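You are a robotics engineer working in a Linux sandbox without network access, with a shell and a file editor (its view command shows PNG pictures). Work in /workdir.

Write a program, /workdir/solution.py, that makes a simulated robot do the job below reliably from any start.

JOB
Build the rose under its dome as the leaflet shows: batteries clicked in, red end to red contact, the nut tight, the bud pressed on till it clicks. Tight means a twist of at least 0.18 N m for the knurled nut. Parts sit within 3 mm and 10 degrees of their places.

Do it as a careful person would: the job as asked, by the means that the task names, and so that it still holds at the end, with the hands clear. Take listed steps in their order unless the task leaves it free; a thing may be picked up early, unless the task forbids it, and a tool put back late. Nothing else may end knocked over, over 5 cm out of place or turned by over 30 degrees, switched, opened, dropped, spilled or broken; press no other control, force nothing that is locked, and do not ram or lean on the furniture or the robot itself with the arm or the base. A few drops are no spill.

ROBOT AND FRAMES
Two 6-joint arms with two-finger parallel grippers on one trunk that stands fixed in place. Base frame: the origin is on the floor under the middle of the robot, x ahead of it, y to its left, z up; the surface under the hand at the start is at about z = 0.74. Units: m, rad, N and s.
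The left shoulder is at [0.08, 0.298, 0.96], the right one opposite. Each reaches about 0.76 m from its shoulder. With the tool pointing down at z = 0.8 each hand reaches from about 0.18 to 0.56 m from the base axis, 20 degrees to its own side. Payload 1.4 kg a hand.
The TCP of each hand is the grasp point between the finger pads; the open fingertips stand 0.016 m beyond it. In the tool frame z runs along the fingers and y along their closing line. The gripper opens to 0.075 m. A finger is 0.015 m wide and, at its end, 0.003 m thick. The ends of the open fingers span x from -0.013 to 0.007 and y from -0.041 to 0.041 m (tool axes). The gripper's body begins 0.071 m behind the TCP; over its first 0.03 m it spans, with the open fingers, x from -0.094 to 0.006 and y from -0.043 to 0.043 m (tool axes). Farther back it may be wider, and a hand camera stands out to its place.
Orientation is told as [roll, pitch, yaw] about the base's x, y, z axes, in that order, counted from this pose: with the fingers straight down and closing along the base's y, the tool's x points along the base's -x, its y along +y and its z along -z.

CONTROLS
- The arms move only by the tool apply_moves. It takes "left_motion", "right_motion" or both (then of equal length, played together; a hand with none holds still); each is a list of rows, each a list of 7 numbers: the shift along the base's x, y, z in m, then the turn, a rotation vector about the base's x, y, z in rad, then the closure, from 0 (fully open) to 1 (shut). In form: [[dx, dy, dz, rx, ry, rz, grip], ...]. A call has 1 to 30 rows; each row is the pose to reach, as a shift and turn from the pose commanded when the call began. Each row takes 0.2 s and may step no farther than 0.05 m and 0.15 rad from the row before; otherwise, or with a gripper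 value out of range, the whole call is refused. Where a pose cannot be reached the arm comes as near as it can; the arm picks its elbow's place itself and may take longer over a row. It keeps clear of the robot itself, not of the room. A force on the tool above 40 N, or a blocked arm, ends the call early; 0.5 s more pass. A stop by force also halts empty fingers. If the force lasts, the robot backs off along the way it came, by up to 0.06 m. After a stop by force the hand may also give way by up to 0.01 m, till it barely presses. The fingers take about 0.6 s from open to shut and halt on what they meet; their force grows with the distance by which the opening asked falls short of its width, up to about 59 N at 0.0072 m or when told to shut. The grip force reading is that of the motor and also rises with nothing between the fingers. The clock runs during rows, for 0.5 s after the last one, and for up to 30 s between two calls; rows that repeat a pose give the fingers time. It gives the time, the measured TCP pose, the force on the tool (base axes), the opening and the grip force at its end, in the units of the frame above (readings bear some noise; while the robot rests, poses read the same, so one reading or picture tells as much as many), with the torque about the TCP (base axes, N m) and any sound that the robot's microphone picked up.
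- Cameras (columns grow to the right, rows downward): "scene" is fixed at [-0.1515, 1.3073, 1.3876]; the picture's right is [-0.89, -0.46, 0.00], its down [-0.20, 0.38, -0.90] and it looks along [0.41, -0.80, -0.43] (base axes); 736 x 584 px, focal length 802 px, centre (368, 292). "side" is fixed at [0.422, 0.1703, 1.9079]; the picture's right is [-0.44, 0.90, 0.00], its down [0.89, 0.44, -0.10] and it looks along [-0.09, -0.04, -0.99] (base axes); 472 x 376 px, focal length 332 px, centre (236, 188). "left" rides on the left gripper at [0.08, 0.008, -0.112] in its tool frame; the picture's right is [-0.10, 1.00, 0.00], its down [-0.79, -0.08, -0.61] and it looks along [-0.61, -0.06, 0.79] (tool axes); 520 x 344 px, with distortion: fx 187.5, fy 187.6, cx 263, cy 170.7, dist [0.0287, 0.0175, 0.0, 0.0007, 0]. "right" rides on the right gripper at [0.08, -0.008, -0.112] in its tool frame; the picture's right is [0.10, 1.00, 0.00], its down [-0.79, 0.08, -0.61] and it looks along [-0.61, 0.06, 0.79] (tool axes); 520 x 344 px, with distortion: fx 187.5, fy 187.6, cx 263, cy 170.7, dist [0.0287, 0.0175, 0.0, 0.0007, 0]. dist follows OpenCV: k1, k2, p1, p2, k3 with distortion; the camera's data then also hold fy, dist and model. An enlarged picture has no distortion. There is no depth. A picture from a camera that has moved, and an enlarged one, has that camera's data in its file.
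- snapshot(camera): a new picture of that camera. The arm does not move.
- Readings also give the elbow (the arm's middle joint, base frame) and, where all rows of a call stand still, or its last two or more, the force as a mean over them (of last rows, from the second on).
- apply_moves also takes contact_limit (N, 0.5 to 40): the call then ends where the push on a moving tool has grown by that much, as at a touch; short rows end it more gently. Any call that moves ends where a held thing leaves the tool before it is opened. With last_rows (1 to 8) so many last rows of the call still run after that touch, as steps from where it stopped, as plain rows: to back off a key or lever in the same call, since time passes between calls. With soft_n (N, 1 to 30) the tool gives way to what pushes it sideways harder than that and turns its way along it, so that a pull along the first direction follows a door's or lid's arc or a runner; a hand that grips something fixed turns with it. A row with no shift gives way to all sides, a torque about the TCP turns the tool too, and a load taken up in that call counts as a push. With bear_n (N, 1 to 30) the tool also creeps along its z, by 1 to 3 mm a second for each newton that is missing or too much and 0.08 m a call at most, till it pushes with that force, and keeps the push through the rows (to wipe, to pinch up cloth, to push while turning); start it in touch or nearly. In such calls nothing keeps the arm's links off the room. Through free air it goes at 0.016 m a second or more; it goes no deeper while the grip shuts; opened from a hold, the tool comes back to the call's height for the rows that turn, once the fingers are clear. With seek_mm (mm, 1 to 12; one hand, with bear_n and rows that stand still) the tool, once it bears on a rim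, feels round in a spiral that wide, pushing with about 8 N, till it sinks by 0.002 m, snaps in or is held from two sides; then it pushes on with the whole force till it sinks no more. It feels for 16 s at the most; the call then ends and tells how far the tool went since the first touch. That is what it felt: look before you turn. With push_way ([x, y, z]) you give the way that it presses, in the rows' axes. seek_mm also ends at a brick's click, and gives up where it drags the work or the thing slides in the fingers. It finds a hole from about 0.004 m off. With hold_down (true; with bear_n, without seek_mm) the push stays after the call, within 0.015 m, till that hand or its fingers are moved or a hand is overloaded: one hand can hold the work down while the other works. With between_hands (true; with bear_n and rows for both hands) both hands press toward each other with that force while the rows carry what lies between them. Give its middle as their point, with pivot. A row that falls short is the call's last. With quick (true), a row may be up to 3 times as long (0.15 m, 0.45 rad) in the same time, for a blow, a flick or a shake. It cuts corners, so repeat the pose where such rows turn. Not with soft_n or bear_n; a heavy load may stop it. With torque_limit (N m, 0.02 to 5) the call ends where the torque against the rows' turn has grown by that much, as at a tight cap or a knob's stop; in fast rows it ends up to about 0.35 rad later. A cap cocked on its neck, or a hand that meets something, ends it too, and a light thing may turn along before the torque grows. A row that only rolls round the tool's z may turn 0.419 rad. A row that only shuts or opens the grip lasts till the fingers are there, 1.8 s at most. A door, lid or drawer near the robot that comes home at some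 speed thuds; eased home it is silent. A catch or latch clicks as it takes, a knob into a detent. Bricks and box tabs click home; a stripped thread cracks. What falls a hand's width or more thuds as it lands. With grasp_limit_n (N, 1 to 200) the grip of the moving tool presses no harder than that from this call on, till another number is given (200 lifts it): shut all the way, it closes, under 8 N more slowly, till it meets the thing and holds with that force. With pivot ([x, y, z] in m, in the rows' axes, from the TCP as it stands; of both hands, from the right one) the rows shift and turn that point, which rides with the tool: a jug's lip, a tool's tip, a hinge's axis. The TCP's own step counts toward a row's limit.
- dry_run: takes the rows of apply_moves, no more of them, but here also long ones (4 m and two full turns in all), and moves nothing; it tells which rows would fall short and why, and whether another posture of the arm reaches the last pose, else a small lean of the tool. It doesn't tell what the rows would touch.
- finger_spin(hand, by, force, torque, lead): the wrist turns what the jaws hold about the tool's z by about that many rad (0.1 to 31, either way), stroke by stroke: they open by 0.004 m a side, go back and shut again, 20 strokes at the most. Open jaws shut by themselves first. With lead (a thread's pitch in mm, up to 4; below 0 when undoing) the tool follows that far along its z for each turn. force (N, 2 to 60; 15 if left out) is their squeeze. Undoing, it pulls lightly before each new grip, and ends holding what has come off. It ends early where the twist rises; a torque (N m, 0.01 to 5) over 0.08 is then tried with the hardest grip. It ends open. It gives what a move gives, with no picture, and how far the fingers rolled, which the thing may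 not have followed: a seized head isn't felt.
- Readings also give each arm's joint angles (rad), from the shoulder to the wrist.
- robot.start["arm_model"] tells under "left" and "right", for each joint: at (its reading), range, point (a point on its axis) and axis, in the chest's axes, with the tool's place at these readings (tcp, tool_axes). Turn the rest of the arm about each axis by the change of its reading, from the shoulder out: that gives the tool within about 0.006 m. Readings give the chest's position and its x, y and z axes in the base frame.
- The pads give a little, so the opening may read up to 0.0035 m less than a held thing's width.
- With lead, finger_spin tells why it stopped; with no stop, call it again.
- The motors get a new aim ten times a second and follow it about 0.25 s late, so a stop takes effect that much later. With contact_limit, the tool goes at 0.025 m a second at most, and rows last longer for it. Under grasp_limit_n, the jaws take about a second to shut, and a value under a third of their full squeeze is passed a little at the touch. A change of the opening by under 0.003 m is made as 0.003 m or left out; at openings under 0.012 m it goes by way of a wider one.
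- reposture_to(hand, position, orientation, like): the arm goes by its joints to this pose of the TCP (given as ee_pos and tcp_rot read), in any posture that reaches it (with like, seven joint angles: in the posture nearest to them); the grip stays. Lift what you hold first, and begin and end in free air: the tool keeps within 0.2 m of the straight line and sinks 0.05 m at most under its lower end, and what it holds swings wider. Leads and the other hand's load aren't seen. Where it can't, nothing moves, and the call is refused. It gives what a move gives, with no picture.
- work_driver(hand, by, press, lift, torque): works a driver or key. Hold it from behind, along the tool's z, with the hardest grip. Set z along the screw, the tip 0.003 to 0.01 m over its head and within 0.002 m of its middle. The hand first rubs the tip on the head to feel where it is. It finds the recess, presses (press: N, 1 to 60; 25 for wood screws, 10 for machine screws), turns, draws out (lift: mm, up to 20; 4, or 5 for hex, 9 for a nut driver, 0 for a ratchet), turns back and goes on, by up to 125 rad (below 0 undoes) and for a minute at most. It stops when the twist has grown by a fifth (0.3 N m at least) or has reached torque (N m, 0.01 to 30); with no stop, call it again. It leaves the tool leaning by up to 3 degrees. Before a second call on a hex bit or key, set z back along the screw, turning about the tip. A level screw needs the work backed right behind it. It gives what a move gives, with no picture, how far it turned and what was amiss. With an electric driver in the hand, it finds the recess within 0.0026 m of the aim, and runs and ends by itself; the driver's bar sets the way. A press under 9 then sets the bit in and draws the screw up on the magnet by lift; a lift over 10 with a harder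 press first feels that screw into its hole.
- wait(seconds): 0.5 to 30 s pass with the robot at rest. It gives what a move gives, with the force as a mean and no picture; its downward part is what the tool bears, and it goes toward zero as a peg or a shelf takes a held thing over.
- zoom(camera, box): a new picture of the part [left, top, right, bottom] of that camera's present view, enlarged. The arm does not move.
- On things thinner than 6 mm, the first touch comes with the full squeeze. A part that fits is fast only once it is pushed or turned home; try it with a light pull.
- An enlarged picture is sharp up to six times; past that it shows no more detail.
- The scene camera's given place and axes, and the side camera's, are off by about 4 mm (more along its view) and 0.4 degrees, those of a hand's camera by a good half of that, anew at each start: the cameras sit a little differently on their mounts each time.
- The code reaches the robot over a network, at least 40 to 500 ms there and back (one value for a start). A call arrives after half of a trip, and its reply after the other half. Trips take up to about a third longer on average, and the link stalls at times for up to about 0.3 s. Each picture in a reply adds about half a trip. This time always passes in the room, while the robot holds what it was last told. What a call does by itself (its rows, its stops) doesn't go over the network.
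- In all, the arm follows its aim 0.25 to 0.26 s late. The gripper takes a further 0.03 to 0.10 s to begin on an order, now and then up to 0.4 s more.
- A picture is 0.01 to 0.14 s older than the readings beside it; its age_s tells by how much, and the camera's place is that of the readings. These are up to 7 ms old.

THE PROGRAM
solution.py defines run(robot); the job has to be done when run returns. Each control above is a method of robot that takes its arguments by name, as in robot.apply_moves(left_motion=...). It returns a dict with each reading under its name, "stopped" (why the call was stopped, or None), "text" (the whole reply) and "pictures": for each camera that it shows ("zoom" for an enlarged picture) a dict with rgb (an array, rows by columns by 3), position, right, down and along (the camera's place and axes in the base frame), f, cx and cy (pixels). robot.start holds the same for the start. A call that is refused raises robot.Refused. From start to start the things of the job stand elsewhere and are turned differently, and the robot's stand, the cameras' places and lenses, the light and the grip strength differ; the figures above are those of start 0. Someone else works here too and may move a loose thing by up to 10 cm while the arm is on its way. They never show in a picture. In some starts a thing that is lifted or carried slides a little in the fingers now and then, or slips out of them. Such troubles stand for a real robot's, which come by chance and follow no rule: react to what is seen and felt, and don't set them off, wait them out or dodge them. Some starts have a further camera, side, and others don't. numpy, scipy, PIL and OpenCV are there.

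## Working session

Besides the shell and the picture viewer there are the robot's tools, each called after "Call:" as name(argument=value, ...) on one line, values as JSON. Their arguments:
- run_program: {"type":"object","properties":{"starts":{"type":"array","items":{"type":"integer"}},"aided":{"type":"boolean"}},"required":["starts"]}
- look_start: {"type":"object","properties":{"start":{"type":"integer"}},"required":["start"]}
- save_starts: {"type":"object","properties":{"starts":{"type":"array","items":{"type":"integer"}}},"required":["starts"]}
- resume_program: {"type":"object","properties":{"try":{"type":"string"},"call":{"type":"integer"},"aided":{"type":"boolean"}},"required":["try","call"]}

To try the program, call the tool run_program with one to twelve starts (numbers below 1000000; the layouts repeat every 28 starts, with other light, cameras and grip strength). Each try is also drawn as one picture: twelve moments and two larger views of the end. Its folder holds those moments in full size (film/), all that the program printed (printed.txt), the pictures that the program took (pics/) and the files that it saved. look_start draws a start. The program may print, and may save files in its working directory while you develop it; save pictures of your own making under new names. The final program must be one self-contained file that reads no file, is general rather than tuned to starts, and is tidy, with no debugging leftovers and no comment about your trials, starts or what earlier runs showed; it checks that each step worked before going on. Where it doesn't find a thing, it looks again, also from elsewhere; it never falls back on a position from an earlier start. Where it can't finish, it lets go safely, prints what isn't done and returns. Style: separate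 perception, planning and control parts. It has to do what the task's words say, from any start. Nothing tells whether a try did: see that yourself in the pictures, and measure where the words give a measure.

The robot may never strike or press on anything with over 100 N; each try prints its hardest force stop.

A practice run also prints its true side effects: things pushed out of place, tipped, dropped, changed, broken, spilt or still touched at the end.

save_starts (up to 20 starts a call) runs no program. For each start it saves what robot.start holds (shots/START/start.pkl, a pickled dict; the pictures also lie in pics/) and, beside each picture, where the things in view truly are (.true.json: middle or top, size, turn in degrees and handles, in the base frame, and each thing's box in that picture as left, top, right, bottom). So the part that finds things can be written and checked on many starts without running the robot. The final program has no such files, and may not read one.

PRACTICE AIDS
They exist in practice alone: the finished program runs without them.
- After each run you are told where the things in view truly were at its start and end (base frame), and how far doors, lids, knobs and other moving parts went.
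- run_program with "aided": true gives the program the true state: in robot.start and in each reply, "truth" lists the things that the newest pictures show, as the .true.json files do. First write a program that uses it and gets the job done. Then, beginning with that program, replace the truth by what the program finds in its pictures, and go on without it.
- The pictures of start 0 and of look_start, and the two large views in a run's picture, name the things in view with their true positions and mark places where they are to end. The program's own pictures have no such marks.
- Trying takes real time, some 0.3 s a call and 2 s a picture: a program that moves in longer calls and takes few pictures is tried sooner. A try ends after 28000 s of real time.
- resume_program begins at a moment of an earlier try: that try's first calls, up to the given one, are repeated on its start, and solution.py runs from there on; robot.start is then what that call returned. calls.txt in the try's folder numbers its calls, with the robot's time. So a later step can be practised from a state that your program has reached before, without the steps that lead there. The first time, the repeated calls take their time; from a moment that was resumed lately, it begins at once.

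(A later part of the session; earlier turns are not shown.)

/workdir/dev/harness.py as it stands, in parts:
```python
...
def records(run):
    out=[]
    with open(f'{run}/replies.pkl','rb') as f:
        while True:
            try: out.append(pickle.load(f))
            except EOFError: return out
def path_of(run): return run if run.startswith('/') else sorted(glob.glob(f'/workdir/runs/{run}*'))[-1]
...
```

```bash
cd /workdir/runs; cat 031_start28/notes.txt | cut -c1-200 | sed -n '1,200p' | grep -v "^\[[0-9]*\] \[" | head -90
```

```text
[103] PLAN back battery left 1.1 25.6 w 14.0 None
[106] before pick battery 0.77 d[0.7 -2.6 -2.0 0deg] le/sc
[107] at grasp [-0.3 1.1 -0.1] elbow 0.75
[108] shut 12.5 59.4
[111] hold battery 0.81 d[1.1 0.2 -0.8 1deg] le/sc
[111] seat 0.5 29.5 0.0
[117] aim battery 0.77 d[1.2 0.0 -1.9 0deg] base 0.69 d[-0.4 -1.3 0.0 1deg] le/ri/sc
[117] hover [-2.7 0.4 19.2]
[120] lowered [0. 0. 0.] [ 1. 0.4 14.7] [-1.3 0.7 6.2] 12.0
[122] snap 16 [469.1 110. 772.1] snap 51.9
[127] raw [ 0.1 0.1 -0.2]
[127] CHECK battery 0.78 d[0.1 0.1 -0.2 0deg] base 0.67 d[-0.3 -0.1 0.0 0deg] [ 0.1 0.1 -0.2] 0 le/ri/si
[127] ===== back battery t=148
[128] PLAN front battery right 1.7 49.3 w 14.0 None
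[132] before pick battery 0.74 d[0.1 -0.6 -1.0 0deg] ri/sc
[133] at grasp [ 1. -0.7 1.1] elbow 1.59
[134] shut 12.5 59.8
[137] hold battery 0.74 d[-0.6 -0.2 -0.3 0deg] ri/sc
[137] seat 0.6 48.9 0.0
[142] aim battery 0.71 d[1.2 0.0 -2.3 1deg] base 0.64 d[0.2 0.3 -0.1 0deg] ri/sc/si
[142] hover [ 2.6 -1.2 18.7]
[147] lowered [0. 0. 0.] [-0.2 -0. 14.8] [-0.5 -1.4 6.4] 12.0
[152] raw [-0.2 -0.3 6.5]
[152] CHECK battery 0.79 d[-0.2 -0.3 0.5 1deg] base 0.62 d[1.0 -0.9 -0.1 0deg] [-0.2 -0.3 0.5] 1 ri/si/sc
[152] poke left 0.0 1.0
[157] before press battery 0.80 d[0.1 0.3 -0.2 0deg] le/sc/si
[160] on top [0.3 -0.5 0.1 0deg]
[162] snap 16 [409.8 102. 787.1] 49.4
[164] snap 21 [410. 101.4 786.4] 63.2
[169] raw [-0. 0.1 1.4]
[169] CHECK battery 0.80 d[0.1 0.2 -4.8 5deg] base 0.70 d[-0.3 0.1 -0.1 0deg] [-0. 0.1 0. ] 5 le/sc/si
[169] TROUBLE it does not click
[172] raw [-0.1 0.1 1.5]
[172] CHECK battery 0.79 d[-0.0 -0.0 0.1 0deg] base 0.71 d[-0.1 -0.2 -0.1 0deg] [-0.1 0.1 0. ] 5 le/sc
[172] poke left 0.1 11.0
[175] before press battery 0.80 d[0.3 0.1 -0.4 0deg] le/sc
[177] on top [-1.3 -0.1 0.6 0deg]
[179] snap 16 [411.9 139.6 783.6] 43.7
[181] snap 21 [411.4 138.1 783.2] 56.4
[185] raw [ 0.2 0.1 -0.6]
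[185] CHECK battery 0.79 d[-0.0 -0.0 -1.7 5deg] base 0.66 d[-0.4 0.3 -0.0 0deg] [ 0.2 0.1 -0.6] 1 le/sc
[185] TROUBLE it does not click
[188] raw [ 0.2 0.2 -0.6]
[188] CHECK battery 0.81 d[-0.0 0.0 -0.0 0deg] base 0.67 d[-0.1 0.2 -0.0 0deg] [ 0.2 0.2 -0.6] 1 le/sc
[188] poke left 0.0 1.0
[191] before press battery 0.75 d[0.4 -0.1 0.0 0deg] le/sc
[193] on top [-1.0 0.1 0.8 1deg]
[195] snap 16 [406.8 105.6 785.3] 43.6
[197] snap 21 [406.1 105.4 784.7] 56.1
[201] raw [ 0.5 -0. -0.6]
[201] CHECK battery 0.76 d[-0.0 -0.0 -0.0 0deg] base 0.63 d[0.1 0.6 -0.1 0deg] [ 0.5 -0. -0.6] 1 le/sc
[201] TROUBLE it does not click
[204] raw [ 0.5 0. -0.7]
[204] CHECK battery 0.77 d[0.1 0.0 -0.1 0deg] base 0.62 d[-0.0 0.2 -0.1 0deg] [ 0.5 0. -0.7] 1 le/sc
[204] poke left 0.0 1.0
[207] before press battery 0.72 d[-0.0 0.0 -0.0 0deg] le/sc
[209] on top [-0.3 -0.8 0.9 0deg]
[211] snap 16 [407.6 105.2 785.5] 44.2
[213] snap 21 [407.2 104.5 785. ] 57.1
[217] raw [ 0.5 0.1 -0.6]
[217] CHECK battery 0.76 d[-0.0 -0.0 0.1 0deg] base 0.64 d[0.0 0.0 -0.1 0deg] [ 0.5 0.1 -0.6] 1 le/sc
[217] TROUBLE it does not click
[220] raw [ 0.6 0.1 -0.7]
[220] CHECK battery 0.76 d[0.1 0.0 -0.1 0deg] base 0.62 d[-0.0 0.1 -0.0 0deg] [ 0.6 0.1 -0.7] 1 le/sc
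[220] poke left 0.0 1.0
[223] before press battery 0.74 d[-0.1 0.1 0.0 0deg] le/sc
[226] on top [-0.6 0.1 0.8 0deg]
[228] snap 16 [407.3 106. 785.4] 43.5
[230] snap 21 [407.2 106.5 784.9] 55.4
[234] raw [ 0.5 0.1 -0.6]
[234] CHECK battery 0.76 d[0.0 -0.0 0.1 0deg] base 0.63 d[0.1 -0.0 -0.0 0deg] [ 0.5 0.1 -0.6] 1 le/sc
[234] TROUBLE it does not click
[237] raw [ 0.6 0.1 -0.7]
[237] CHECK battery 0.76 d[0.0 0.0 -0.1 0deg] base 0.62 d[-0.0 -0.0 -0.0 0deg] [ 0.6 0.1 -0.7] 1 le/sc
[237] poke left 0.0 1.0
[240] before press battery 0.74 d[-0.1 0.0 0.0 0deg] le/sc
[243] on top [-0.1 -0.5 0.3 0deg]
[245] snap 16 [407.5 105.1 785.2] 43.8
[247] snap 21 [406.5 104.2 784.9] 56.6
[251] raw [ 0.5 0. -0.7]
[251] CHECK battery 0.77 d[0.0 -0.1 -0.0 0deg] base 0.64 d[0.0 0.3 -0.0 0deg] [ 0.5 0. -0.7] 1 le/sc
[251] TROUBLE it does not click
[254] raw [ 0.6 0.1 -0.7]
[254] CHECK battery 0.76 d[0.0 0.0 0.0 0deg] base 0.63 d[-0.0 -0.0 -0.1 0deg] [ 0.6 0.1 -0.7] 1 le/sc
[254] poke left 0.0 1.0
[257] before press battery 0.76 d[-0.1 0.0 -0.0 0deg] le/sc
[260] on top [-0.1 0.6 0.8 0deg]
[262] snap 16 [406.1 104.2 785.1] 43.4
[264] snap 21 [406.5 105.5 785. ] 56.4
[268] raw [ 0.5 0. -0.6]
```

```bash
cd /workdir/runs; grep -n "=====\|TROUBLE" 031_start31/notes.txt | cut -c1-150; sed -n '/===== back battery/,$p' 031_start31/notes.txt | cut -c1-200 | head -70
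```

```text
13:[127] ===== front battery t=104
26:[152] ===== back battery t=137
33:[163] TROUBLE stopped in row 17 (right hand): the held thing left the tool; the commanded pose is now the measured one
34:[165] TROUBLE the cover is not where it was
119:[528] TROUBLE the cover is not to be found
158:[701] TROUBLE the cover is not to be found
197:[874] TROUBLE the cover is not to be found
236:[1047] TROUBLE the cover is not to be found
275:[1220] TROUBLE the cover is not to be found
[152] ===== back battery t=137
[153] PLAN cover right 0.5 31.0 w 32.0 None
[157] before pick cover 0.89 d[-0.1 -0.2 -0.2 1deg] ri/si
[158] at grasp [-0.4 -0.3 0.4] elbow 1.85
[159] shut 30.0 49.9
[162] hold cover 0.87 d[-0.8 -0.4 0.3 0deg] ri/si
[162] seat 0.1 30.7 0.0
[163] TROUBLE stopped in row 17 (right hand): the held thing left the tool; the commanded pose is now the measured one
[165] TROUBLE the cover is not where it was
[184] refit base 0.47
[184] refit cover 0.1
[184] refit cradle 0.8
[184] refit stem 0.71
[184] refit petal 0.72
[184] refit calyx 0.69
[184] refit bud 0.68
[184] refit nut 0.73
[270] refit tray 0.78
[270] refit near board 0.77
[270] refit far board 0.77
[270] refit cradle 0.6
[270] refit dome 0.71
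[270] refit stem 0.89
[270] refit large ring 0.78
[270] refit petal 0.72
[270] refit petal 0.77
[270] refit petal 0.73
[270] refit small ring 0.79
[270] refit petal 0.81
[270] refit calyx 0.74
[270] refit leaf 0.85
[270] refit leaf 0.83
[270] refit leaf 0.83
[270] refit bud 0.67
[270] refit nut 0.75
[270] refit base 0.52
[356] refit tray 0.76
[356] refit near board 0.77
[356] refit far board 0.81
[356] refit cradle 0.64
[356] refit dome 0.69
[356] refit stem 0.88
[356] refit large ring 0.87
[356] refit petal 0.86
[356] refit petal 0.8
[356] refit petal 0.85
[356] refit small ring 0.82
[356] refit petal 0.86
[356] refit calyx 0.68
[356] refit leaf 0.81
[356] refit leaf 0.79
[356] refit leaf 0.81
[356] refit bud 0.68
[356] refit nut 0.83
[356] refit base 0.53
[442] refit tray 0.77
[442] refit near board 0.76
[442] refit far board 0.82
[442] refit cradle 0.63
[442] refit dome 0.72
[442] refit stem 0.88
[442] refit large ring 0.88
[442] refit petal 0.84
[442] refit petal 0.75
[442] refit petal 0.88
[442] refit small ring 0.84
[442] refit petal 0.85
[442] refit calyx 0.76
[442] refit leaf 0.83
[442] refit leaf 0.84
```

```bash
cd /workdir/dev; python3 - <<'E'
from harness import *
for run,a,b in (('031_start28',140,186),('031_start31',158,166)):
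  for n,name,kw,r in records(path_of(run)):
    if a<=n<=b and name=='apply_moves':
        h='left' if 'left_motion' in kw else 'right'
        print(n,h,len(kw[h+'_motion']),'t%.1f'%r['t'],np.round(r[h+'_ee_pos'],4),'F',r[h+'_force'],'w',r[h+'_width'],r.get('heard'),r['stopped'])
E
cat ../src/leaflet.py
```

```text
143 right 4 t176.6 [0.4039 0.1147 0.7922] F [-2.3, -2.4, 0.6] w 0.0125 None None
144 right 4 t178.2 [0.4028 0.1161 0.7929] F [0.0, 1.1, -1.9] w 0.0125 None None
145 right 4 t179.8 [0.4074 0.117  0.7971] F [-0.9, 0.2, -0.9] w 0.0125 None None
146 right 4 t181.5 [0.4044 0.1171 0.7944] F [2.7, 1.7, -1.2] w 0.0125 None None
147 right 7 t183.7 [0.403  0.1171 0.7851] F [-1.3, -0.7, 3.4] w 0.0125 None None
148 right 1 t185.0 [0.403  0.1167 0.7846] F [-2.8, -2.5, 1.7] w 0.0175 None None
149 right 6 t187.0 [0.403  0.0829 0.816 ] F [4.0, 3.7, -2.5] w 0.0175 None None
153 right 19 t193.4 [ 0.2524 -0.3886  1.1675] F [0.5, 0.2, -1.0] w 0.0175 None None
154 left 15 t197.3 [0.4042 0.109  0.8165] F [-3.0, 2.3, 0.7] w 0.0 None None
158 left 5 t200.8 [0.4048 0.1041 0.7992] F [-1.0, 0.9, 1.0] w 0.0 None None
159 left 4 t202.5 [0.4043 0.1034 0.7978] F [0.2, -0.4, 1.2] w 0.0 None None
160 left 4 t204.2 [0.4042 0.1041 0.79  ] F [0.8, -1.1, 1.8] w 0.0 None None
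161 left 7 t206.4 [0.4056 0.1058 0.7832] F [0.6, -1.5, 11.9] w 0.0 None None
162 left 3 t207.9 [0.4067 0.1046 0.7849] F [1.6, -1.4, 0.7] w 0.0 None None
163 left 8 t210.4 [0.4054 0.1044 0.7824] F [-2.1, 0.1, 19.5] w 0.0 None None
164 left 3 t211.8 [0.4059 0.1031 0.7844] F [-1.0, 0.8, 2.8] w 0.0 None None
165 left 1 t212.9 [0.4061 0.1032 0.7845] F [0.4, 0.1, 3.4] w 0.0 None None
166 left 5 t214.7 [0.406  0.1026 0.8154] F [-0.1, 0.4, -2.3] w 0.0 None None
173 left 8 t220.9 [0.4101 0.1359 0.8143] F [-2.6, 1.2, 0.9] w 0.0 None None
176 left 4 t223.7 [0.4082 0.1381 0.7951] F [-0.7, 0.5, 1.2] w 0.0 None None
177 left 4 t225.3 [0.4075 0.1375 0.7883] F [-0.4, -0.2, 2.0] w 0.0 snap None
178 left 7 t227.5 [0.4087 0.1421 0.7816] F [1.1, -1.5, 15.3] w 0.0 None None
179 left 3 t228.9 [0.4073 0.1413 0.7839] F [-0.3, 0.4, 2.7] w 0.0 None None
180 left 8 t231.4 [0.4077 0.1401 0.7811] F [1.6, -0.1, 20.1] w 0.0 None None
181 left 3 t232.9 [0.4066 0.1397 0.7836] F [0.9, 0.4, 1.4] w 0.0 None None
182 left 1 t234.1 [0.4067 0.1398 0.7835] F [1.6, 1.1, 1.7] w 0.0 None None
183 left 5 t235.9 [0.4121 0.1427 0.8145] F [0.0, -1.0, -1.3] w 0.0 None None
158 right 6 t144.9 [ 0.4333 -0.4067  0.7644] F [0.7, -1.0, 1.4] w 0.0455 None None
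159 right 1 t145.9 [ 0.4332 -0.4069  0.764 ] F [0.1, -1.7, 2.8] w 0.03 None None
160 right 6 t147.7 [ 0.4327 -0.407   0.7978] F [-0.4, -0.5, -1.8] w 0.03 None None
163 right 18 t152.3 [ 0.5867 -0.0837  0.8558] F [1.1, -0.2, 0.8] w 0.0 None stopped in row 17 (right hand): the held thing left the tool; the commanded pose is now the measured one
164 right 4 t153.7 [ 0.5866 -0.0841  0.8938] F [-2.8, -1.2, -0.1] w 0.0 None None
import numpy as np
from geometry import *
from shapes import *

# ----------------------------------------------------------------------------
# The steps of the leaflet.
# ----------------------------------------------------------------------------


class Step:
    """A part's seat in the base's frame and the kind of part that takes it. Lengths are given in millimetres.

    Heights count from the seat: at the mouth the part first meets what takes it, below inside it is surely in,
    and at each of the releases it may be let go. It finds its way in from as far aside as the play,
    and may at first stay as much higher as the leeway.
    It comes straight down from the entry; at the sighting height, what takes it can be seen past it.
    A part that clicks is pushed home in the grip if it can be, and else let go and pressed.
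    """

    def __init__(self, name, kind, seat, target, mouth, inside, play, releases=(0,)):
        self.name, self.kind, self.seat, self.target = name, kind, seat, target
        self.mouth, self.inside, self.play, self.releases = mouth * MM, inside * MM, play * MM, np.array(releases) * MM
        self.entry = max(self.mouth + 20 * MM, 50 * MM - seat[2, 3])
        self.sighting = self.mouth + (19 if kind in (SMALL_RING, BUD) else 6) * MM
        self.leeway = {NUT: 5, BATTERY: 6, BUD: 2}.get(kind, 0) * MM
        self.tolerance = (2.3 if kind is DOME else 3.5) * MM
        self.clicks = kind in (BATTERY, BUD)


STEM_TOP = 142


def on_stem(name, kind, height, yaw=0):
    mouth = STEM_TOP - height
    return Step(name, kind, at(z=height, yaw=yaw), STEM, mouth, mouth - 10, 1.4, np.linspace(0, mouth - 20, 4))


STEPS = [
    Step("front battery", BATTERY, at(0, -BATTERY_SIDE, BATTERY_HEIGHT, pitch=90), BASE, 12, 8, 1.5, (0, 6)),
    Step("back battery", BATTERY, at(0, BATTERY_SIDE, BATTERY_HEIGHT, pitch=90), BASE, 12, 8, 1.5, (0, 6)),
    Step("cover", COVER, at(z=30), BASE, 24, 20, 1.4, (0, 8)),
    Step("nut", NUT, at(z=44.6), BASE, 9.4, 7.4, 1.2),
    Step("stem", STEM, at(z=30), BASE, 24, 20, 0.8),
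    on_stem("front leaf", LEAF, 54, -90),
    on_stem("left leaf", LEAF, 68, 180),
    on_stem("right leaf", LEAF, 82),
    on_stem("calyx", CALYX, 96),
    *[Step(f"{side} petal", PETAL, at(yaw=90 * quarter) @ at(PETAL_CIRCLE, 0, 115), CALYX, 12, 8, 1.0)
      for quarter, side in enumerate(("right", "back", "left", "front"))],
    Step("large ring", LARGE_RING, at(z=115), STEM, 27, 21, 2.5, (8, 13)),
    Step("small ring", SMALL_RING, at(z=125), STEM, 17, 13, 2.5, (9, 11)),
    Step("bud", BUD, at(z=137), STEM, 5, 3, 1.5, (0, 2)),
    Step("dome", DOME, at(z=30), BASE, 6, 3, 3),
]
STEPS[-1].entry = 157 * MM
IN_ANY_ORDER = (BATTERY, PETAL)
```

View /workdir/runs/031_start31/film.png

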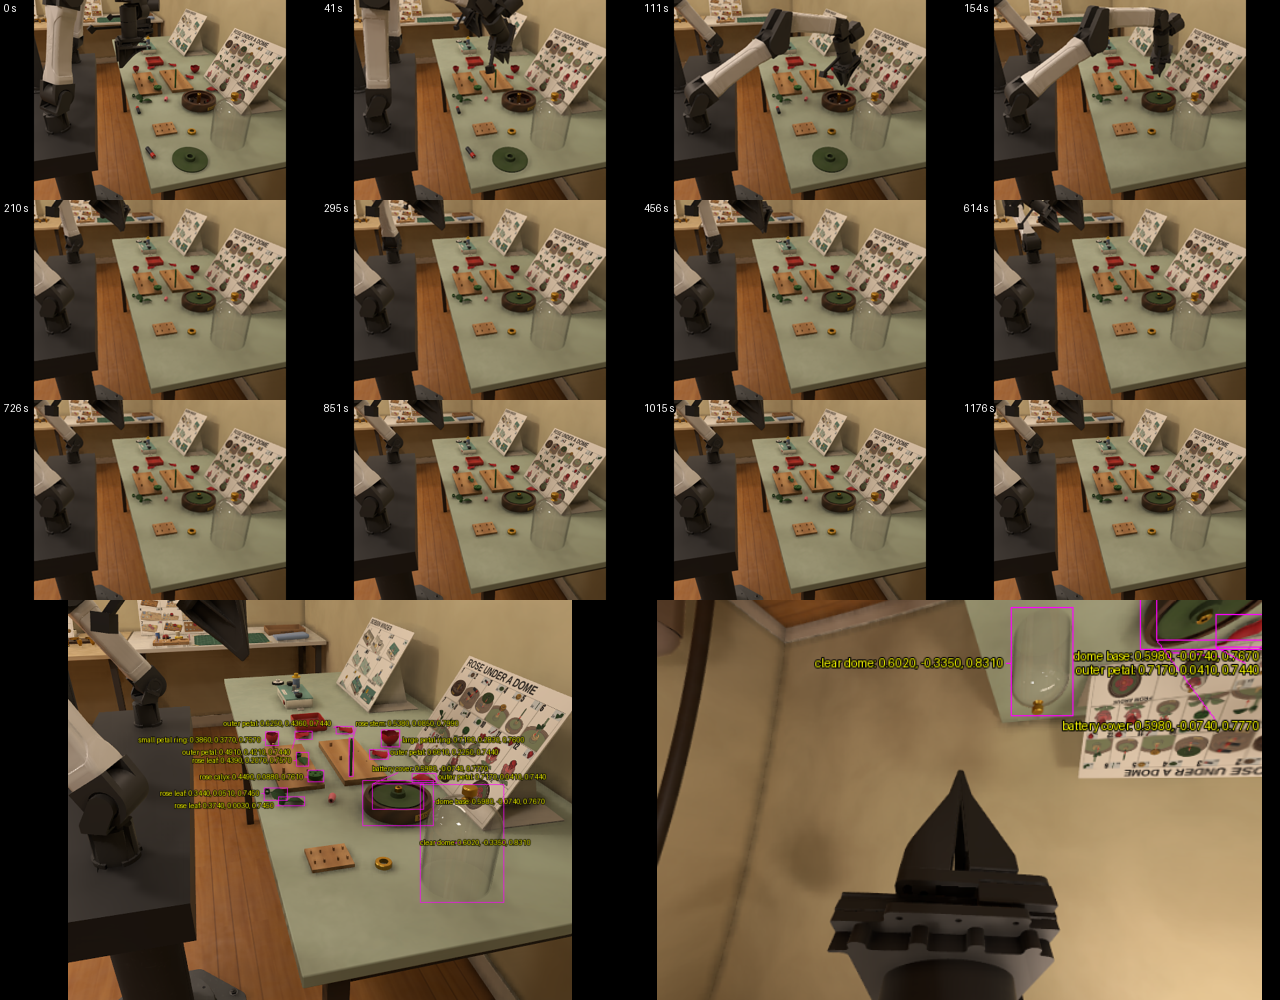

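```bash
cd /workdir; cat src/sight.py src/spotting.py
```

```text
import copy
import itertools
import numpy as np
from geometry import *
from kinematics import *
from shapes import *
from robotshape import *
from fitting import *
from spotting import *
from bench import *
from control import *
from cameras import *

# ----------------------------------------------------------------------------
# Close looks: parts, what they go into and the hands, all fitted to the same pictures.
# ----------------------------------------------------------------------------
WIDE = (5 * MM, 2.5 * MM, 1.3 * MM, 0.8 * MM)
CERTAIN, LIKELY, POSSIBLE = 0.68, 0.52, 0.42
STANDING = spread([2 * MM, 2 * MM, 0.3 * MM], [3e-3, 3e-3, 2 * DEG])
SEATED = spread([0.25 * MM, 0.25 * MM, 0.4 * MM], [1.2 * DEG, 1.2 * DEG, 2.5 * DEG])


def loose(kind, shift=4 * MM, angle=8 * DEG):
    return free_link(kind, np.eye(4), shift, angle).covariance


def built_doubts(thing):
    """The doubts about a built-in part and all that carries it."""
    return {thing: STANDING} if thing.holder is None else {**built_doubts(thing.holder), thing: SEATED}


def neighbour_doubts(bench, holder, spot):
    """The doubts about what carries a part, and about the other parts that it carries near this spot."""
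    return {**built_doubts(holder), **{thing: SEATED for thing in bench.things
                                       if thing.holder is holder and np.linalg.norm(thing.middle - spot) < 0.035}}


def marks_on(thing, below=np.inf):
    """A few points spread over a thing, up to this height over its lowest."""
    points = apply(thing.pose, thing.kind.mesh.scatter(4 * MM)[0])
    points = points[points[:, 2] < points[:, 2].min() + below]
    return points[::len(points) // 30 + 1]


def swung(thing):
    """Poses in the hand to which a part may have swung between the fingertips."""
    tips = pose((FINGERTIP - 4 * MM) * UP)
    return [tips @ at(pitch=angle) @ inverse(tips) @ thing.local for angle in ((4, -4, 9, -9) if thing.kind is DOME else (12, -12))]


def box(centre, radius):
    return centre + radius * np.vstack([np.eye(3), -np.eye(3)])


class Look:
    """The outcome of a fit; nothing changes until it is adopted."""

    def __init__(self, fit, links, tools):
        self.fit, self.links, self.tools = fit, links, tools

    def agreement(self, thing):
        share, count = self.fit.agreement(self.links[thing])
        return share * min(1, count / 25)

    def adopt(self):
        for thing, link in self.links.items():
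            thing.local = link.pose
        return self

    def correction(self, arm):
        """What turns a pose among the things into the pose that this arm has to be sent to."""
        stance = next(stance for stance in self.tools if stance.model is arm.model)
        return stance.tool @ inverse(self.tools[stance].pose)


class Sight:
    def __init__(self, rig, cameras, bench):
        self.rig, self.cameras, self.bench = rig, cameras, bench

    def eye(self, camera):
        return self.cameras.lens(camera).pose[:3, 3]

    def worth(self, lens, marks, eyes, stances):
        """How much a camera adds to the views of these marks that were had from these other places."""
        middle = marks.mean(0)
        way = lens.pose[:3, 3] - middle
        clear = lens.inside(lens.project(marks), 8) & (way @ lens.pose[:3, 2] < 0)
        if not clear.any():
            return 0.0
        others = [thing.shape for thing in self.bench.things if np.linalg.norm(thing.middle - middle) > 0.03]
        clear &= ~meets(lens, marks, others + robot_shapes(stances), 5 * MM)[0]
        crossing = min((np.linalg.norm(np.cross(unit(way), unit(eye - middle))) for eye in eyes), default=1)
        return min(1, lens.focal * SHARPEST_ZOOM * MM / np.linalg.norm(way) / 2.5) * clear.mean() * crossing

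    def witnesses(self, main, marks):
        """The other cameras with their worth, the best first."""
        worths = {camera: self.worth(self.cameras.lens(camera), marks, [self.eye(main)], self.rig.stances())
                  for camera in self.cameras.lenses if camera != main}
        return sorted(worths.items(), key=lambda entry: -entry[1])

    def worth_from(self, hand, joints, marks, eyes):
        """The worth that this hand's camera would have at another posture."""
        model = self.rig.arms[hand].model
        stances = {**self.rig.stances(), hand: Stance(model, joints - model.values[model.ZERO], np.zeros(6), 0.02)}
        lens = copy.copy(self.cameras.lens(hand))
        lens.links = [Link(model.forward(joints) @ model.camera_in_tool)]
        return self.worth(lens, marks, eyes, stances)

    def pictures(self, main, marks, points, more=1):
        """Enlarged pictures that hold these points, from the main camera and those that add most on the marks."""
        cameras = [main] + [camera for camera, worth in self.witnesses(main, marks)[:more] if worth > 0.12]
        views = [self.cameras.enlarge(camera, points) for camera in cameras]
        return [view for view in views if view]

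    def examine(self, views, doubts, reaches=WIDE, guesses=None):
        """Fits these things, each within its doubt of where it is on its holder, or of a guess at that."""
        tools = self.cameras.calibration.place(views)
        links = {thing: Link((guesses or {}).get(thing, thing.local), doubt) for thing, doubt in doubts.items()}

        def chain(holder, view):
            if holder is None:
                return []
            if not isinstance(holder, Thing):
                return [tools[view.stances[holder.hand]]]
            return chain(holder.holder, view) + [links.get(holder) or Link(holder.local)]

        middle = np.mean([thing.middle for thing in doubts], 0)
        sightings = [(view, thing.kind.mesh, chain(thing, view)) for view in views for thing in doubts]
        sightings += [(view, fingers_shape(stance.width), [tools[stance]]) for view in views for stance in view.stances.values()
                      if np.linalg.norm(stance.tool[:3, 3] - middle) < 0.25]
        scenery = {view: self.bench.scenery(middle, *doubts) + robot_shapes(view.stances, False) for view in views}
        return Look(Fit(sightings, scenery.get).solve(reaches), links, tools)

    def locate(self, views, thing, doubts, guesses=()):
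        """As examine; if the thing is not surely where it is expected, these guesses and the poses near it are tried."""

        def trials():
            yield from guesses
            holder = thing.pose @ inverse(thing.local)
            for found in itertools.islice(nearby_poses(thing.kind, thing.pose, views, self.bench.scenery(thing.middle, thing)), 5):
                yield inverse(holder) @ found

        best = self.examine(views, doubts)
        merit = best.agreement(thing) + 0.04
        for guess in trials() if merit < CERTAIN + 0.04 else ():
            look = self.examine(views, {**doubts, thing: loose(thing.kind)}, WIDE, {thing: guess})
            if look.agreement(thing) > merit:
                best, merit = look, look.agreement(thing)
                if merit > CERTAIN + 0.08:
                    break
        return best
from functools import lru_cache
import cv2
import numpy as np
from geometry import *
from meshes import *
from shapes import *
from views import *
from fitting import *

# ----------------------------------------------------------------------------
# Finding a part without knowing its pose: colour votes, then silhouettes, then edges.
# ----------------------------------------------------------------------------
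TURNS = 20


def votes(views, points):
    """For each point, the share of the views that see each colour there."""
    flat = points.reshape(-1, 3)
    totals, weights = np.zeros((len(flat), TABLE + 1), np.float32), np.zeros(len(flat), np.float32)
    for view in views:
        local = apply(inverse(view.pose), flat)
        pixels = view.pixels(local)
        seen = np.flatnonzero(view.inside(pixels) & (local[:, 2] > 0.05))
        columns, rows = np.round(pixels[seen]).astype(int).T
        sharpness = np.minimum(view.focal * MM / np.linalg.norm(local[seen], axis=1), 1)
        weight = sharpness ** 2 * ~view.hidden[rows, columns]
        totals[seen] += view.palette(view.pyramid[0][rows, columns]) * weight[:, None]
        weights[seen] += weight
    return (totals / (weights[:, None] + 0.3)).reshape(*points.shape[:-1], -1)


class Chart:
    """Colour votes over a stretch of the bench; rows run along x and columns along y."""

    CELL = 4 * MM

    def __init__(self, views, low, high):
        self.views, self.low, self.levels = views, np.array(low), {}
        self.grid = np.stack(np.meshgrid(*[np.arange(a, b, self.CELL) for a, b in zip(low, high)], [0], indexing="ij"),
                             -1)[:, :, 0]

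    def shares(self, colours, heights):
        """The best vote for these colours at any of these heights, in millimetres, over the table."""
        for height in set(heights) - set(self.levels):
            self.levels[height] = votes(self.views, self.grid + (TABLE_HEIGHT + height * MM) * UP)
        return np.max([self.levels[height][..., colours].sum(-1) for height in heights], 0)

    def under(self, points, margin=0):
        """Which cells lie within the hull of these points, seen from above."""
        hull = cv2.convexHull(np.round((points[:, :2] - self.low)[:, ::-1] / self.CELL * 16).astype(np.int32))
        mask = cv2.fillConvexPoly(np.zeros(self.grid.shape[:2], np.uint8), hull, 1, shift=4)
        return cv2.dilate(mask, np.ones((2 * int(round(margin / self.CELL)) + 1,) * 2, np.uint8)) > 0

    def peak(self, shares):
        cell = np.unravel_index(shares.argmax(), shares.shape)
        return self.grid[cell] + TABLE_HEIGHT * UP, shares[cell]

    def footprint(self, kind, shares, yaws):
        """The upright pose at which this kind's footprint best fits these votes, and how well."""
        size = int(kind.mesh.radius / self.CELL) + 6
        frame_chart = Chart([], [-size * self.CELL] * 2, [(size + 0.5) * self.CELL] * 2)
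        found = []
        for yaw in yaws:
            points = apply(turn(UP, yaw), kind.mesh.points)
            inside = frame_chart.under(points)
            ring = frame_chart.under(points, 12 * MM) & ~inside
            kernel = np.float32(inside / inside.sum() - ring / ring.sum())
            spot, score = self.peak(cv2.filter2D(shares, -1, kernel, borderType=cv2.BORDER_CONSTANT))
            found.append((pose(spot) @ turn(UP, yaw), score))
        return max(found, key=lambda entry: entry[1])


def meets(view, points, scenery, depth=15 * MM):
    """Which points have some of the scenery this far or more before them, and the colour met on each line of sight."""
    back = inverse(view.pose)
    local = apply(back, points)
    nearness, colours = first_hits([(mesh, back @ placed) for mesh, placed in scenery], local / local[:, 2:])
    return nearness * (local[:, 2] - depth) > 1, colours


def best_views(views, spot, radius, count, scenery=()):
    """Sharp, clear views of a spot from differing sides."""
    marks = spot + radius * np.array([X_AXIS, -X_AXIS, Y_AXIS, -Y_AXIS, UP / 2, UP * 0]) * 0.7
    ways = np.array([view.pose[:3, 3] - spot for view in views])
    worth = np.zeros(len(views))
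    for index, view in enumerate(views):
        clear = view.shows(marks)
        if clear.any():
            clear &= ~meets(view, marks, scenery)[0]
            worth[index] = min(view.focal * MM / np.linalg.norm(ways[index]), 2) * clear.mean() ** 3
    ways = unit(ways)
    worth *= np.clip(ways[:, 2] * 2, 0.3, 1)
    chosen = []
    while len(chosen) < count and worth.max() > 0.05:
        chosen.append(worth.argmax())
        worth *= 1 - np.exp((ways @ ways[chosen[-1]] - 1) / 0.1)
    return [views[index] for index in chosen]


@lru_cache
def attitudes(kind):
    """The kind's mesh in every way that it may lie, with its middle at the origin."""
    if kind.symmetry == 1:
        tilts = [(np.arccos(1 - (2 * k + 1) / 90) / DEG, 137.5 * k) for k in range(90)]
    else:
        tilts = [(pitch, 0) for pitch in range(0, 181, 15)]
    matrices = [rest[:3, :3] for rest in kind.rests] + [(at(pitch=pitch) @ at(yaw=spin))[:3, :3] for pitch, spin in tilts]
    return np.array([at(yaw=yaw) @ pose(matrix=matrix) @ pose(-kind.mesh.middle)
                     for matrix in matrices for yaw in np.arange(TURNS) * 360 / TURNS])


class Patch:
    """What a view shows round a spot, seen square on, with known things left out."""

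    def __init__(self, view, spot, cell, half, colours, scenery):
        eye = view.pose[:3, 3]
        self.spot, self.cell, self.half, self.distance = spot, cell, half, np.linalg.norm(spot - eye)
        self.axes = frame(spot - eye, view.pose[:3, 1])
        side = 2 * half + 1
        steps = np.linspace(-half - 0.25, half + 0.25, 2 * side) * cell
        grid = spot + steps[:, None, None] * self.axes[:, 0] + steps[None, :, None] * self.axes[:, 1]
        chances = view.palette(view.sample(view.project(grid), cell / 2 * view.focal / self.distance))[..., colours]
        self.chances = chances.reshape(side, 2, side, 2, -1).mean((1, 3))
        blocked, met = meets(view, grid[::4, ::4].reshape(-1, 3), scenery)
        blocked = (blocked | np.isin(met, colours)).reshape(half + 1, half + 1).repeat(2, 0).repeat(2, 1)
        self.open = view.shows(grid[::2, ::2]) & ~blocked[:side, :side]

    def cells(self, offsets):
        """The cells, from the middle one, of points at these offsets from the spot."""
        local = offsets @ self.axes.astype(np.float32)
        return np.rint(local[..., :2] / (self.cell * (1 + local[..., 2:] / self.distance))).astype(np.int32)

    def gains(self, clouds, channels, shifts, size):
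        """How much colour each cloud of points explains at each shift, less what it claims wrongly."""
        side, count = 2 * size + 1, self.chances.shape[2]
        cells = np.clip(self.cells(clouds) + size, 0, side - 1)
        masks = np.zeros((len(clouds), count, side, side), np.float32)
        masks[np.arange(len(clouds))[:, None], channels, cells[..., 0], cells[..., 1]] = 1
        corners, which = np.unique(np.clip(self.cells(shifts) + self.half - size, 0, 2 * (self.half - size)),
                                   axis=0, return_inverse=True)
        evidence = np.float32((self.chances - 0.3) * self.open[..., None])
        windows = np.lib.stride_tricks.sliding_window_view(evidence, (side, side), (0, 1))[corners[:, 0], corners[:, 1]]
        return (masks.reshape(len(clouds), -1) @ windows.reshape(len(corners), -1).T)[:, which.ravel()]


def surroundings(scenery, spot, radius):
    """Points on the scenery's surface near a spot."""
    points = np.vstack([np.zeros((0, 3))] + [apply(placed, mesh.scatter(4 * MM)[0]) for mesh, placed in scenery])
    return points[np.linalg.norm(points - spot, axis=1) < radius]


def hovering(kind, transform, scenery):
    """How far a part at this pose would hang in the air or sink into the table."""
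    points = apply(transform, kind.mesh.scatter(4 * MM)[0])
    ground = surroundings(scenery, points.mean(0), kind.mesh.radius + 0.02)
    gap = np.linalg.norm(points[:, None] - ground, axis=2).min(initial=1) - 1.5 * MM
    lowest = points[:, 2].min() - TABLE_HEIGHT
    return max(min(lowest, gap), -lowest)


def grounded(kind, transform):
    """The pose raised out of the table if it sinks in."""
    return shifted(transform, UP * max(0, TABLE_HEIGHT - apply(transform, kind.mesh.points)[:, 2].min()))


def silhouette_gains(kind, lying, centre, shifts, views, scenery):
    """How well the views' colours bear out each attitude with its middle at each shift from the centre."""
    mesh = kind.mesh
    cell = max(1.4 * MM, mesh.radius / 16)
    points, faces = mesh.scatter(cell * 0.9)
    colours, channels = np.unique(mesh.colours[faces], return_inverse=True)
    clouds, size = apply(lying, points).astype(np.float32), int(mesh.radius / cell) + 1
    half = size + int(np.linalg.norm(shifts, axis=1).max() / cell)
    return sum(Patch(view, centre, cell, half, colours, scenery).gains(clouds, channels, shifts, size) for view in views)


def ranked_poses(kind, lying, places, gains, least_turn):
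    """The attitudes that differ by this angle or more, each at its best place, the best first."""
    best, places = gains.max(1), places[gains.argmax(1)]
    floor = max(0.7 * best.max(), 0)
    while best.max() > floor:
        index = best.argmax()
        yield shifted(lying[index], places[index])
        apart = turn_angles(lying, lying[index]) if kind.symmetry == 1 else np.arccos(
            np.clip(lying[:, :3, 2] @ lying[index, :3, 2], -1, 1))
        best[apart < least_turn] = -np.inf


def likely_poses(kind, spot, views, scenery):
    """The poses at rest near this spot on the table whose silhouettes suit the views, the best first."""
    lying = attitudes(kind)
    heights = -apply(lying, kind.mesh.points)[..., 2].min(1)
    centre = np.r_[spot[:2], TABLE_HEIGHT + heights.mean()]
    sideways = np.arange(-21, 22, 3) * MM
    levels = np.arange(heights.min() - MM, heights.max() + 19 * MM, 3 * MM)
    shifts = np.stack(np.meshgrid(sideways, sideways, levels - heights.mean()), -1).reshape(-1, 3)
    gains = silhouette_gains(kind, lying, centre, shifts, views, scenery)
    lift = shifts[:, 2] + heights.mean() - heights[:, None]
    ground = surroundings(scenery, centre, 0.05)
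    near = np.linalg.norm((centre + shifts)[:, None, :2] - ground[:, :2], axis=2) < 0.4 * kind.mesh.radius
    props = (near * (ground[:, 2] - TABLE_HEIGHT)).max(1, initial=0)
    gains[(lift < -3 * MM) | (lift > props + 3 * MM)] = -np.inf
    gains[:len(kind.rests) * TURNS] *= 1.08
    return ranked_poses(kind, lying, centre + shifts, gains, 25 * DEG)


def ball_grid(count):
    """The points of a cubic grid within the unit ball, so many steps from the middle to the rim."""
    points = np.stack(np.meshgrid(*[np.linspace(-1, 1, 2 * count + 1)] * 3), -1).reshape(-1, 3)
    return points[np.linalg.norm(points, axis=1) < 1.01]


def nearby_poses(kind, transform, views, scenery):
    """The poses near this one whose silhouettes suit the views, the best first."""
    turns, shifts = ball_grid(4), ball_grid(8)
    turns = turns if kind.symmetry else turns[turns[:, 2] == 0]
    lying = np.array([pose(matrix=transform[:3, :3] @ rotation(44 * DEG * way)) @ pose(-kind.mesh.middle) for way in turns])
    centre = apply(transform, kind.mesh.middle)
    gains = silhouette_gains(kind, lying, centre, 16 * MM * shifts, views, scenery)
    gains *= 1 - 0.05 * ((turns ** 2).sum(1)[:, None] + (shifts ** 2).sum(1))
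    return ranked_poses(kind, lying, centre + 16 * MM * shifts, gains, 14 * DEG)


def free_link(kind, transform, shift, angle):
    """A link for a loose part that turns about the part's middle; a round part gets no spin."""
    about = adjoint(pose(kind.mesh.middle))
    return Link(transform, about @ spread(shift, [angle, angle, angle if kind.symmetry else 1e-4]) @ about.T)


def fit_part(kind, transform, views, scenery, reaches=(4 * MM, 2.5 * MM, 1.5 * MM)):
    """The pose that fits the pictures' edges, and the share of the outline that does."""
    link = free_link(kind, transform, 6 * MM, 15 * DEG)
    links = [link]
    fit = Fit([(view, kind.mesh, links) for view in views], lambda view: scenery + view.robot).solve(reaches)
    return link.pose, fit.agreement(link)[0]


def spun_to_marks(kind, transform, views):
    """The pose turned about its axis so that its marks of other colours lie where the views show them."""
    points, faces = kind.mesh.scatter(2 * MM)
    colours = kind.mesh.colours[faces]
    marked = (colours != kind.colour) & (kind.mesh.normals[faces, 2] > -0.5)
    poses = np.array([transform @ turn(UP, spin) for spin in np.arange(0, 2 * np.pi / kind.symmetry, 3 * DEG)])
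    shares = votes(views, apply(poses, points[marked]))
    return poses[sum(shares[:, colours[marked] == colour, colour].mean(1) for colour in set(colours[marked])).argmax()]
```

```bash
cd /workdir/runs; grep "=====\|TROUBLE" 031_start29/notes.txt | cut -c1-110 | tr '\n' '|'; echo; grep "=====\|TROUBLE" 031_start30/notes.txt | cut -c1-110| tr '\n' '|'; echo;  sed -n '/===== bud/,$p' 031_start29/notes.txt | cut -c1-170 | head -70
```

```text
[126] ===== front battery t=165|[153] ===== back battery t=210|[185] ===== cover t=264|[299] ===== nut t=483|[332] ===== stem t=530|[362] ===== front leaf t=582|[398] ===== left leaf t=658|[437] ===== right leaf t=730|[469] ===== calyx t=787|[533] ===== front petal t=907|[583] ===== left petal t=990|[635] ===== right petal t=1074|[648] TROUBLE stopped in row 4 (left hand): the held thing left the tool; the commanded pose is now the measur|[650] TROUBLE the petal is not where it was|[740] ===== back petal t=1260|[850] ===== large ring t=1432|[879] ===== small ring t=1476|[932] ===== bud t=1570|[991] TROUBLE it is not in its seat|[1025] ===== dome t=1735|
[126] ===== back battery t=125|[150] ===== front battery t=160|[174] ===== cover t=192|[285] ===== nut t=397|[311] ===== stem t=428|[334] ===== front leaf t=469|[361] ===== left leaf t=509|[384] ===== right leaf t=543|[405] ===== calyx t=574|[444] ===== back petal t=637|[477] ===== left petal t=687|[513] ===== right petal t=738|[553] ===== front petal t=796|[580] ===== large ring t=837|[607] ===== small ring t=881|[647] ===== bud t=947|[679] ===== dome t=992|
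[932] ===== bud t=1570
[933] PLAN dome right 0.3 40.9 w 23.6 None
[936] before pick dome 0.81 d[0.1 0.0 0.3 0deg] ri/si
[937] at grasp [-1.6 -0.1 -1.1] elbow 1.81
[938] shut 22.6 58.2
[941] hold dome 0.77 d[0.7 -0.1 0.2 0deg] ri/si
[941] seat 0.2 40.8 0.0
[947] aim dome 0.69 d[0.5 0.4 -0.7 0deg] base 0.82 d[0.2 0.6 -0.2 1deg] ri/sc/si/le
[948] steer 149.0 [0. 0. 0.] [-0.5 2.4 1. ]
[949] steer 110.0 [ 0.3 -1.4 -0.6] [-0.3 1.9 -0.9]
[950] steer 70.0 [ 0.5 -2.6 -0.1] [0.7 1.7 0.7]
[951] steer 25.0 [ 0. -3.6 -0.5] [-0.3 -1.3 -1.7]
[955] aim dome 0.77 d[-0.1 -0.0 0.3 0deg] base 0.71 d[0.0 0.1 -0.1 0deg] ri/le/si/sc
[956] steer 15.0 [ 0.2 -2.8 0.5] [-1.8 -0.2 -0.7]
[957] steer 9.5 [ 1.3 -2.7 0.9] [ 1.5 -0.9 3.4]
[958] steer 4.0 [ 0.4 -2.1 -1.1] [ 1.8 -0.8 0.5]
[959] steer 1.5 [-0.7 -1.6 -1.4] [ 0.8 -3. 3.4]
[960] steer 1.5 [-1.1 0.2 -3.5] [ 0.3 -3.6 3.4]
[961] steer 1.5 [-1.3 2.3 -5.5] [-2.2 -0.8 0. ]
[962] steer 1.5 [-0. 2.8 -5.5] [-1.2 -2.3 -0.4]
[963] steer 1.5 [ 0.7 4.1 -5.3] [-1.1 -2.6 -0.6]
[964] steer 1.5 [ 1.3 5.7 -4.9] [-0.5 -2.6 -0.2]
[965] steer 1.5 [ 1.6 7.3 -4.8] [ 0.2 -2.3 0.1]
[966] steer 1.5 [ 1.5 8.7 -4.8] [-0.1 -1.9 0.1]
[967] steer 1.5 [ 1.6 9.8 -4.9] [ 0.3 -2.3 0.8]
[968] steer 1.5 [ 1.4 11.2 -5.4] [ 0.2 -2. 0.8]
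[969] steer 1.5 [ 1.3 12.4 -5.9] [-0. -2. 0.7]
[970] steer 1.5 [ 1.3 13.6 -6.2] [ 0.2 -1.8 1.1]
[971] steer 1.5 [ 1.2 14.7 -6.9] [-0.2 -0.3 1. ]
[977] raw [-0. 5.8 2.9]
[977] CHECK dome 0.77 d[-0.0 5.8 2.9 2deg] base 0.73 d[0.6 -0.7 0.0 0deg] [-0. 5.8 2.9] 2 ri/le/si
[991] raw [-0.1 5.6 2.5]
[991] CHECK dome 0.78 d[-0.1 5.6 2.5 2deg] base 0.74 d[-0.1 -0.4 -0.0 0deg] [-0.1 5.6 2.5] 2 le/le/ri/ri/sc/si
[991] TROUBLE it is not in its seat
[993] PLAN dome right 0.3 41.7 w 23.6 None
[996] before pick dome 0.79 d[-0.3 -0.6 -0.2 0deg] ri/si
[997] at grasp [-0.2 0.6 1.1] elbow 1.32
[998] shut 22.9 57.4
[1001] hold dome 0.79 d[-2.8 -0.5 -0.6 1deg] ri/si
[1001] seat 0.2 41.3 0.0
[1007] aim dome 0.68 d[-0.0 -0.1 -0.4 1deg] base 0.81 d[0.1 0.1 -0.2 0deg] ri/le/si/sc
[1008] steer 149.0 [0. 0. 0.] [-0.3 2.9 -1.2]
[1009] steer 110.0 [ 0.2 -1.8 0.7] [-1. 0.9 1.7]
[1010] steer 70.0 [ 0.8 -2.3 -0.3] [ 1.9 -0.7 0.6]
[1011] steer 25.0 [-0.4 -1.9 -0.6] [0.2 0.3 0.1]
[1015] aim dome 0.77 d[-0.2 0.0 0.4 0deg] base 0.71 d[0.1 0.0 -0.0 1deg] ri/le/si/sc
[1016] steer 15.0 [-0.5 -2.1 -0.7] [-1.9 0.4 -2.6]
[1017] steer 9.5 [ 0.7 -2.3 0.8] [-0.7 1.8 -1.3]
[1018] steer 4.0 [ 1.1 -3.4 1.6] [-0.1 -1.3 0.2]
[1019] steer 1.5 [ 1.1 -2.6 1.5] [ 1.1 -0.4 0.6]
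[1025] raw [-0.7 2. 0.6]
[1025] CHECK dome 0.78 d[-0.7 2.0 0.6 0deg] base 0.74 d[0.4 -0.3 0.0 0deg] [-0.7 2. 0.6] 0 ri/le/si
[1025] ===== dome t=1735
```

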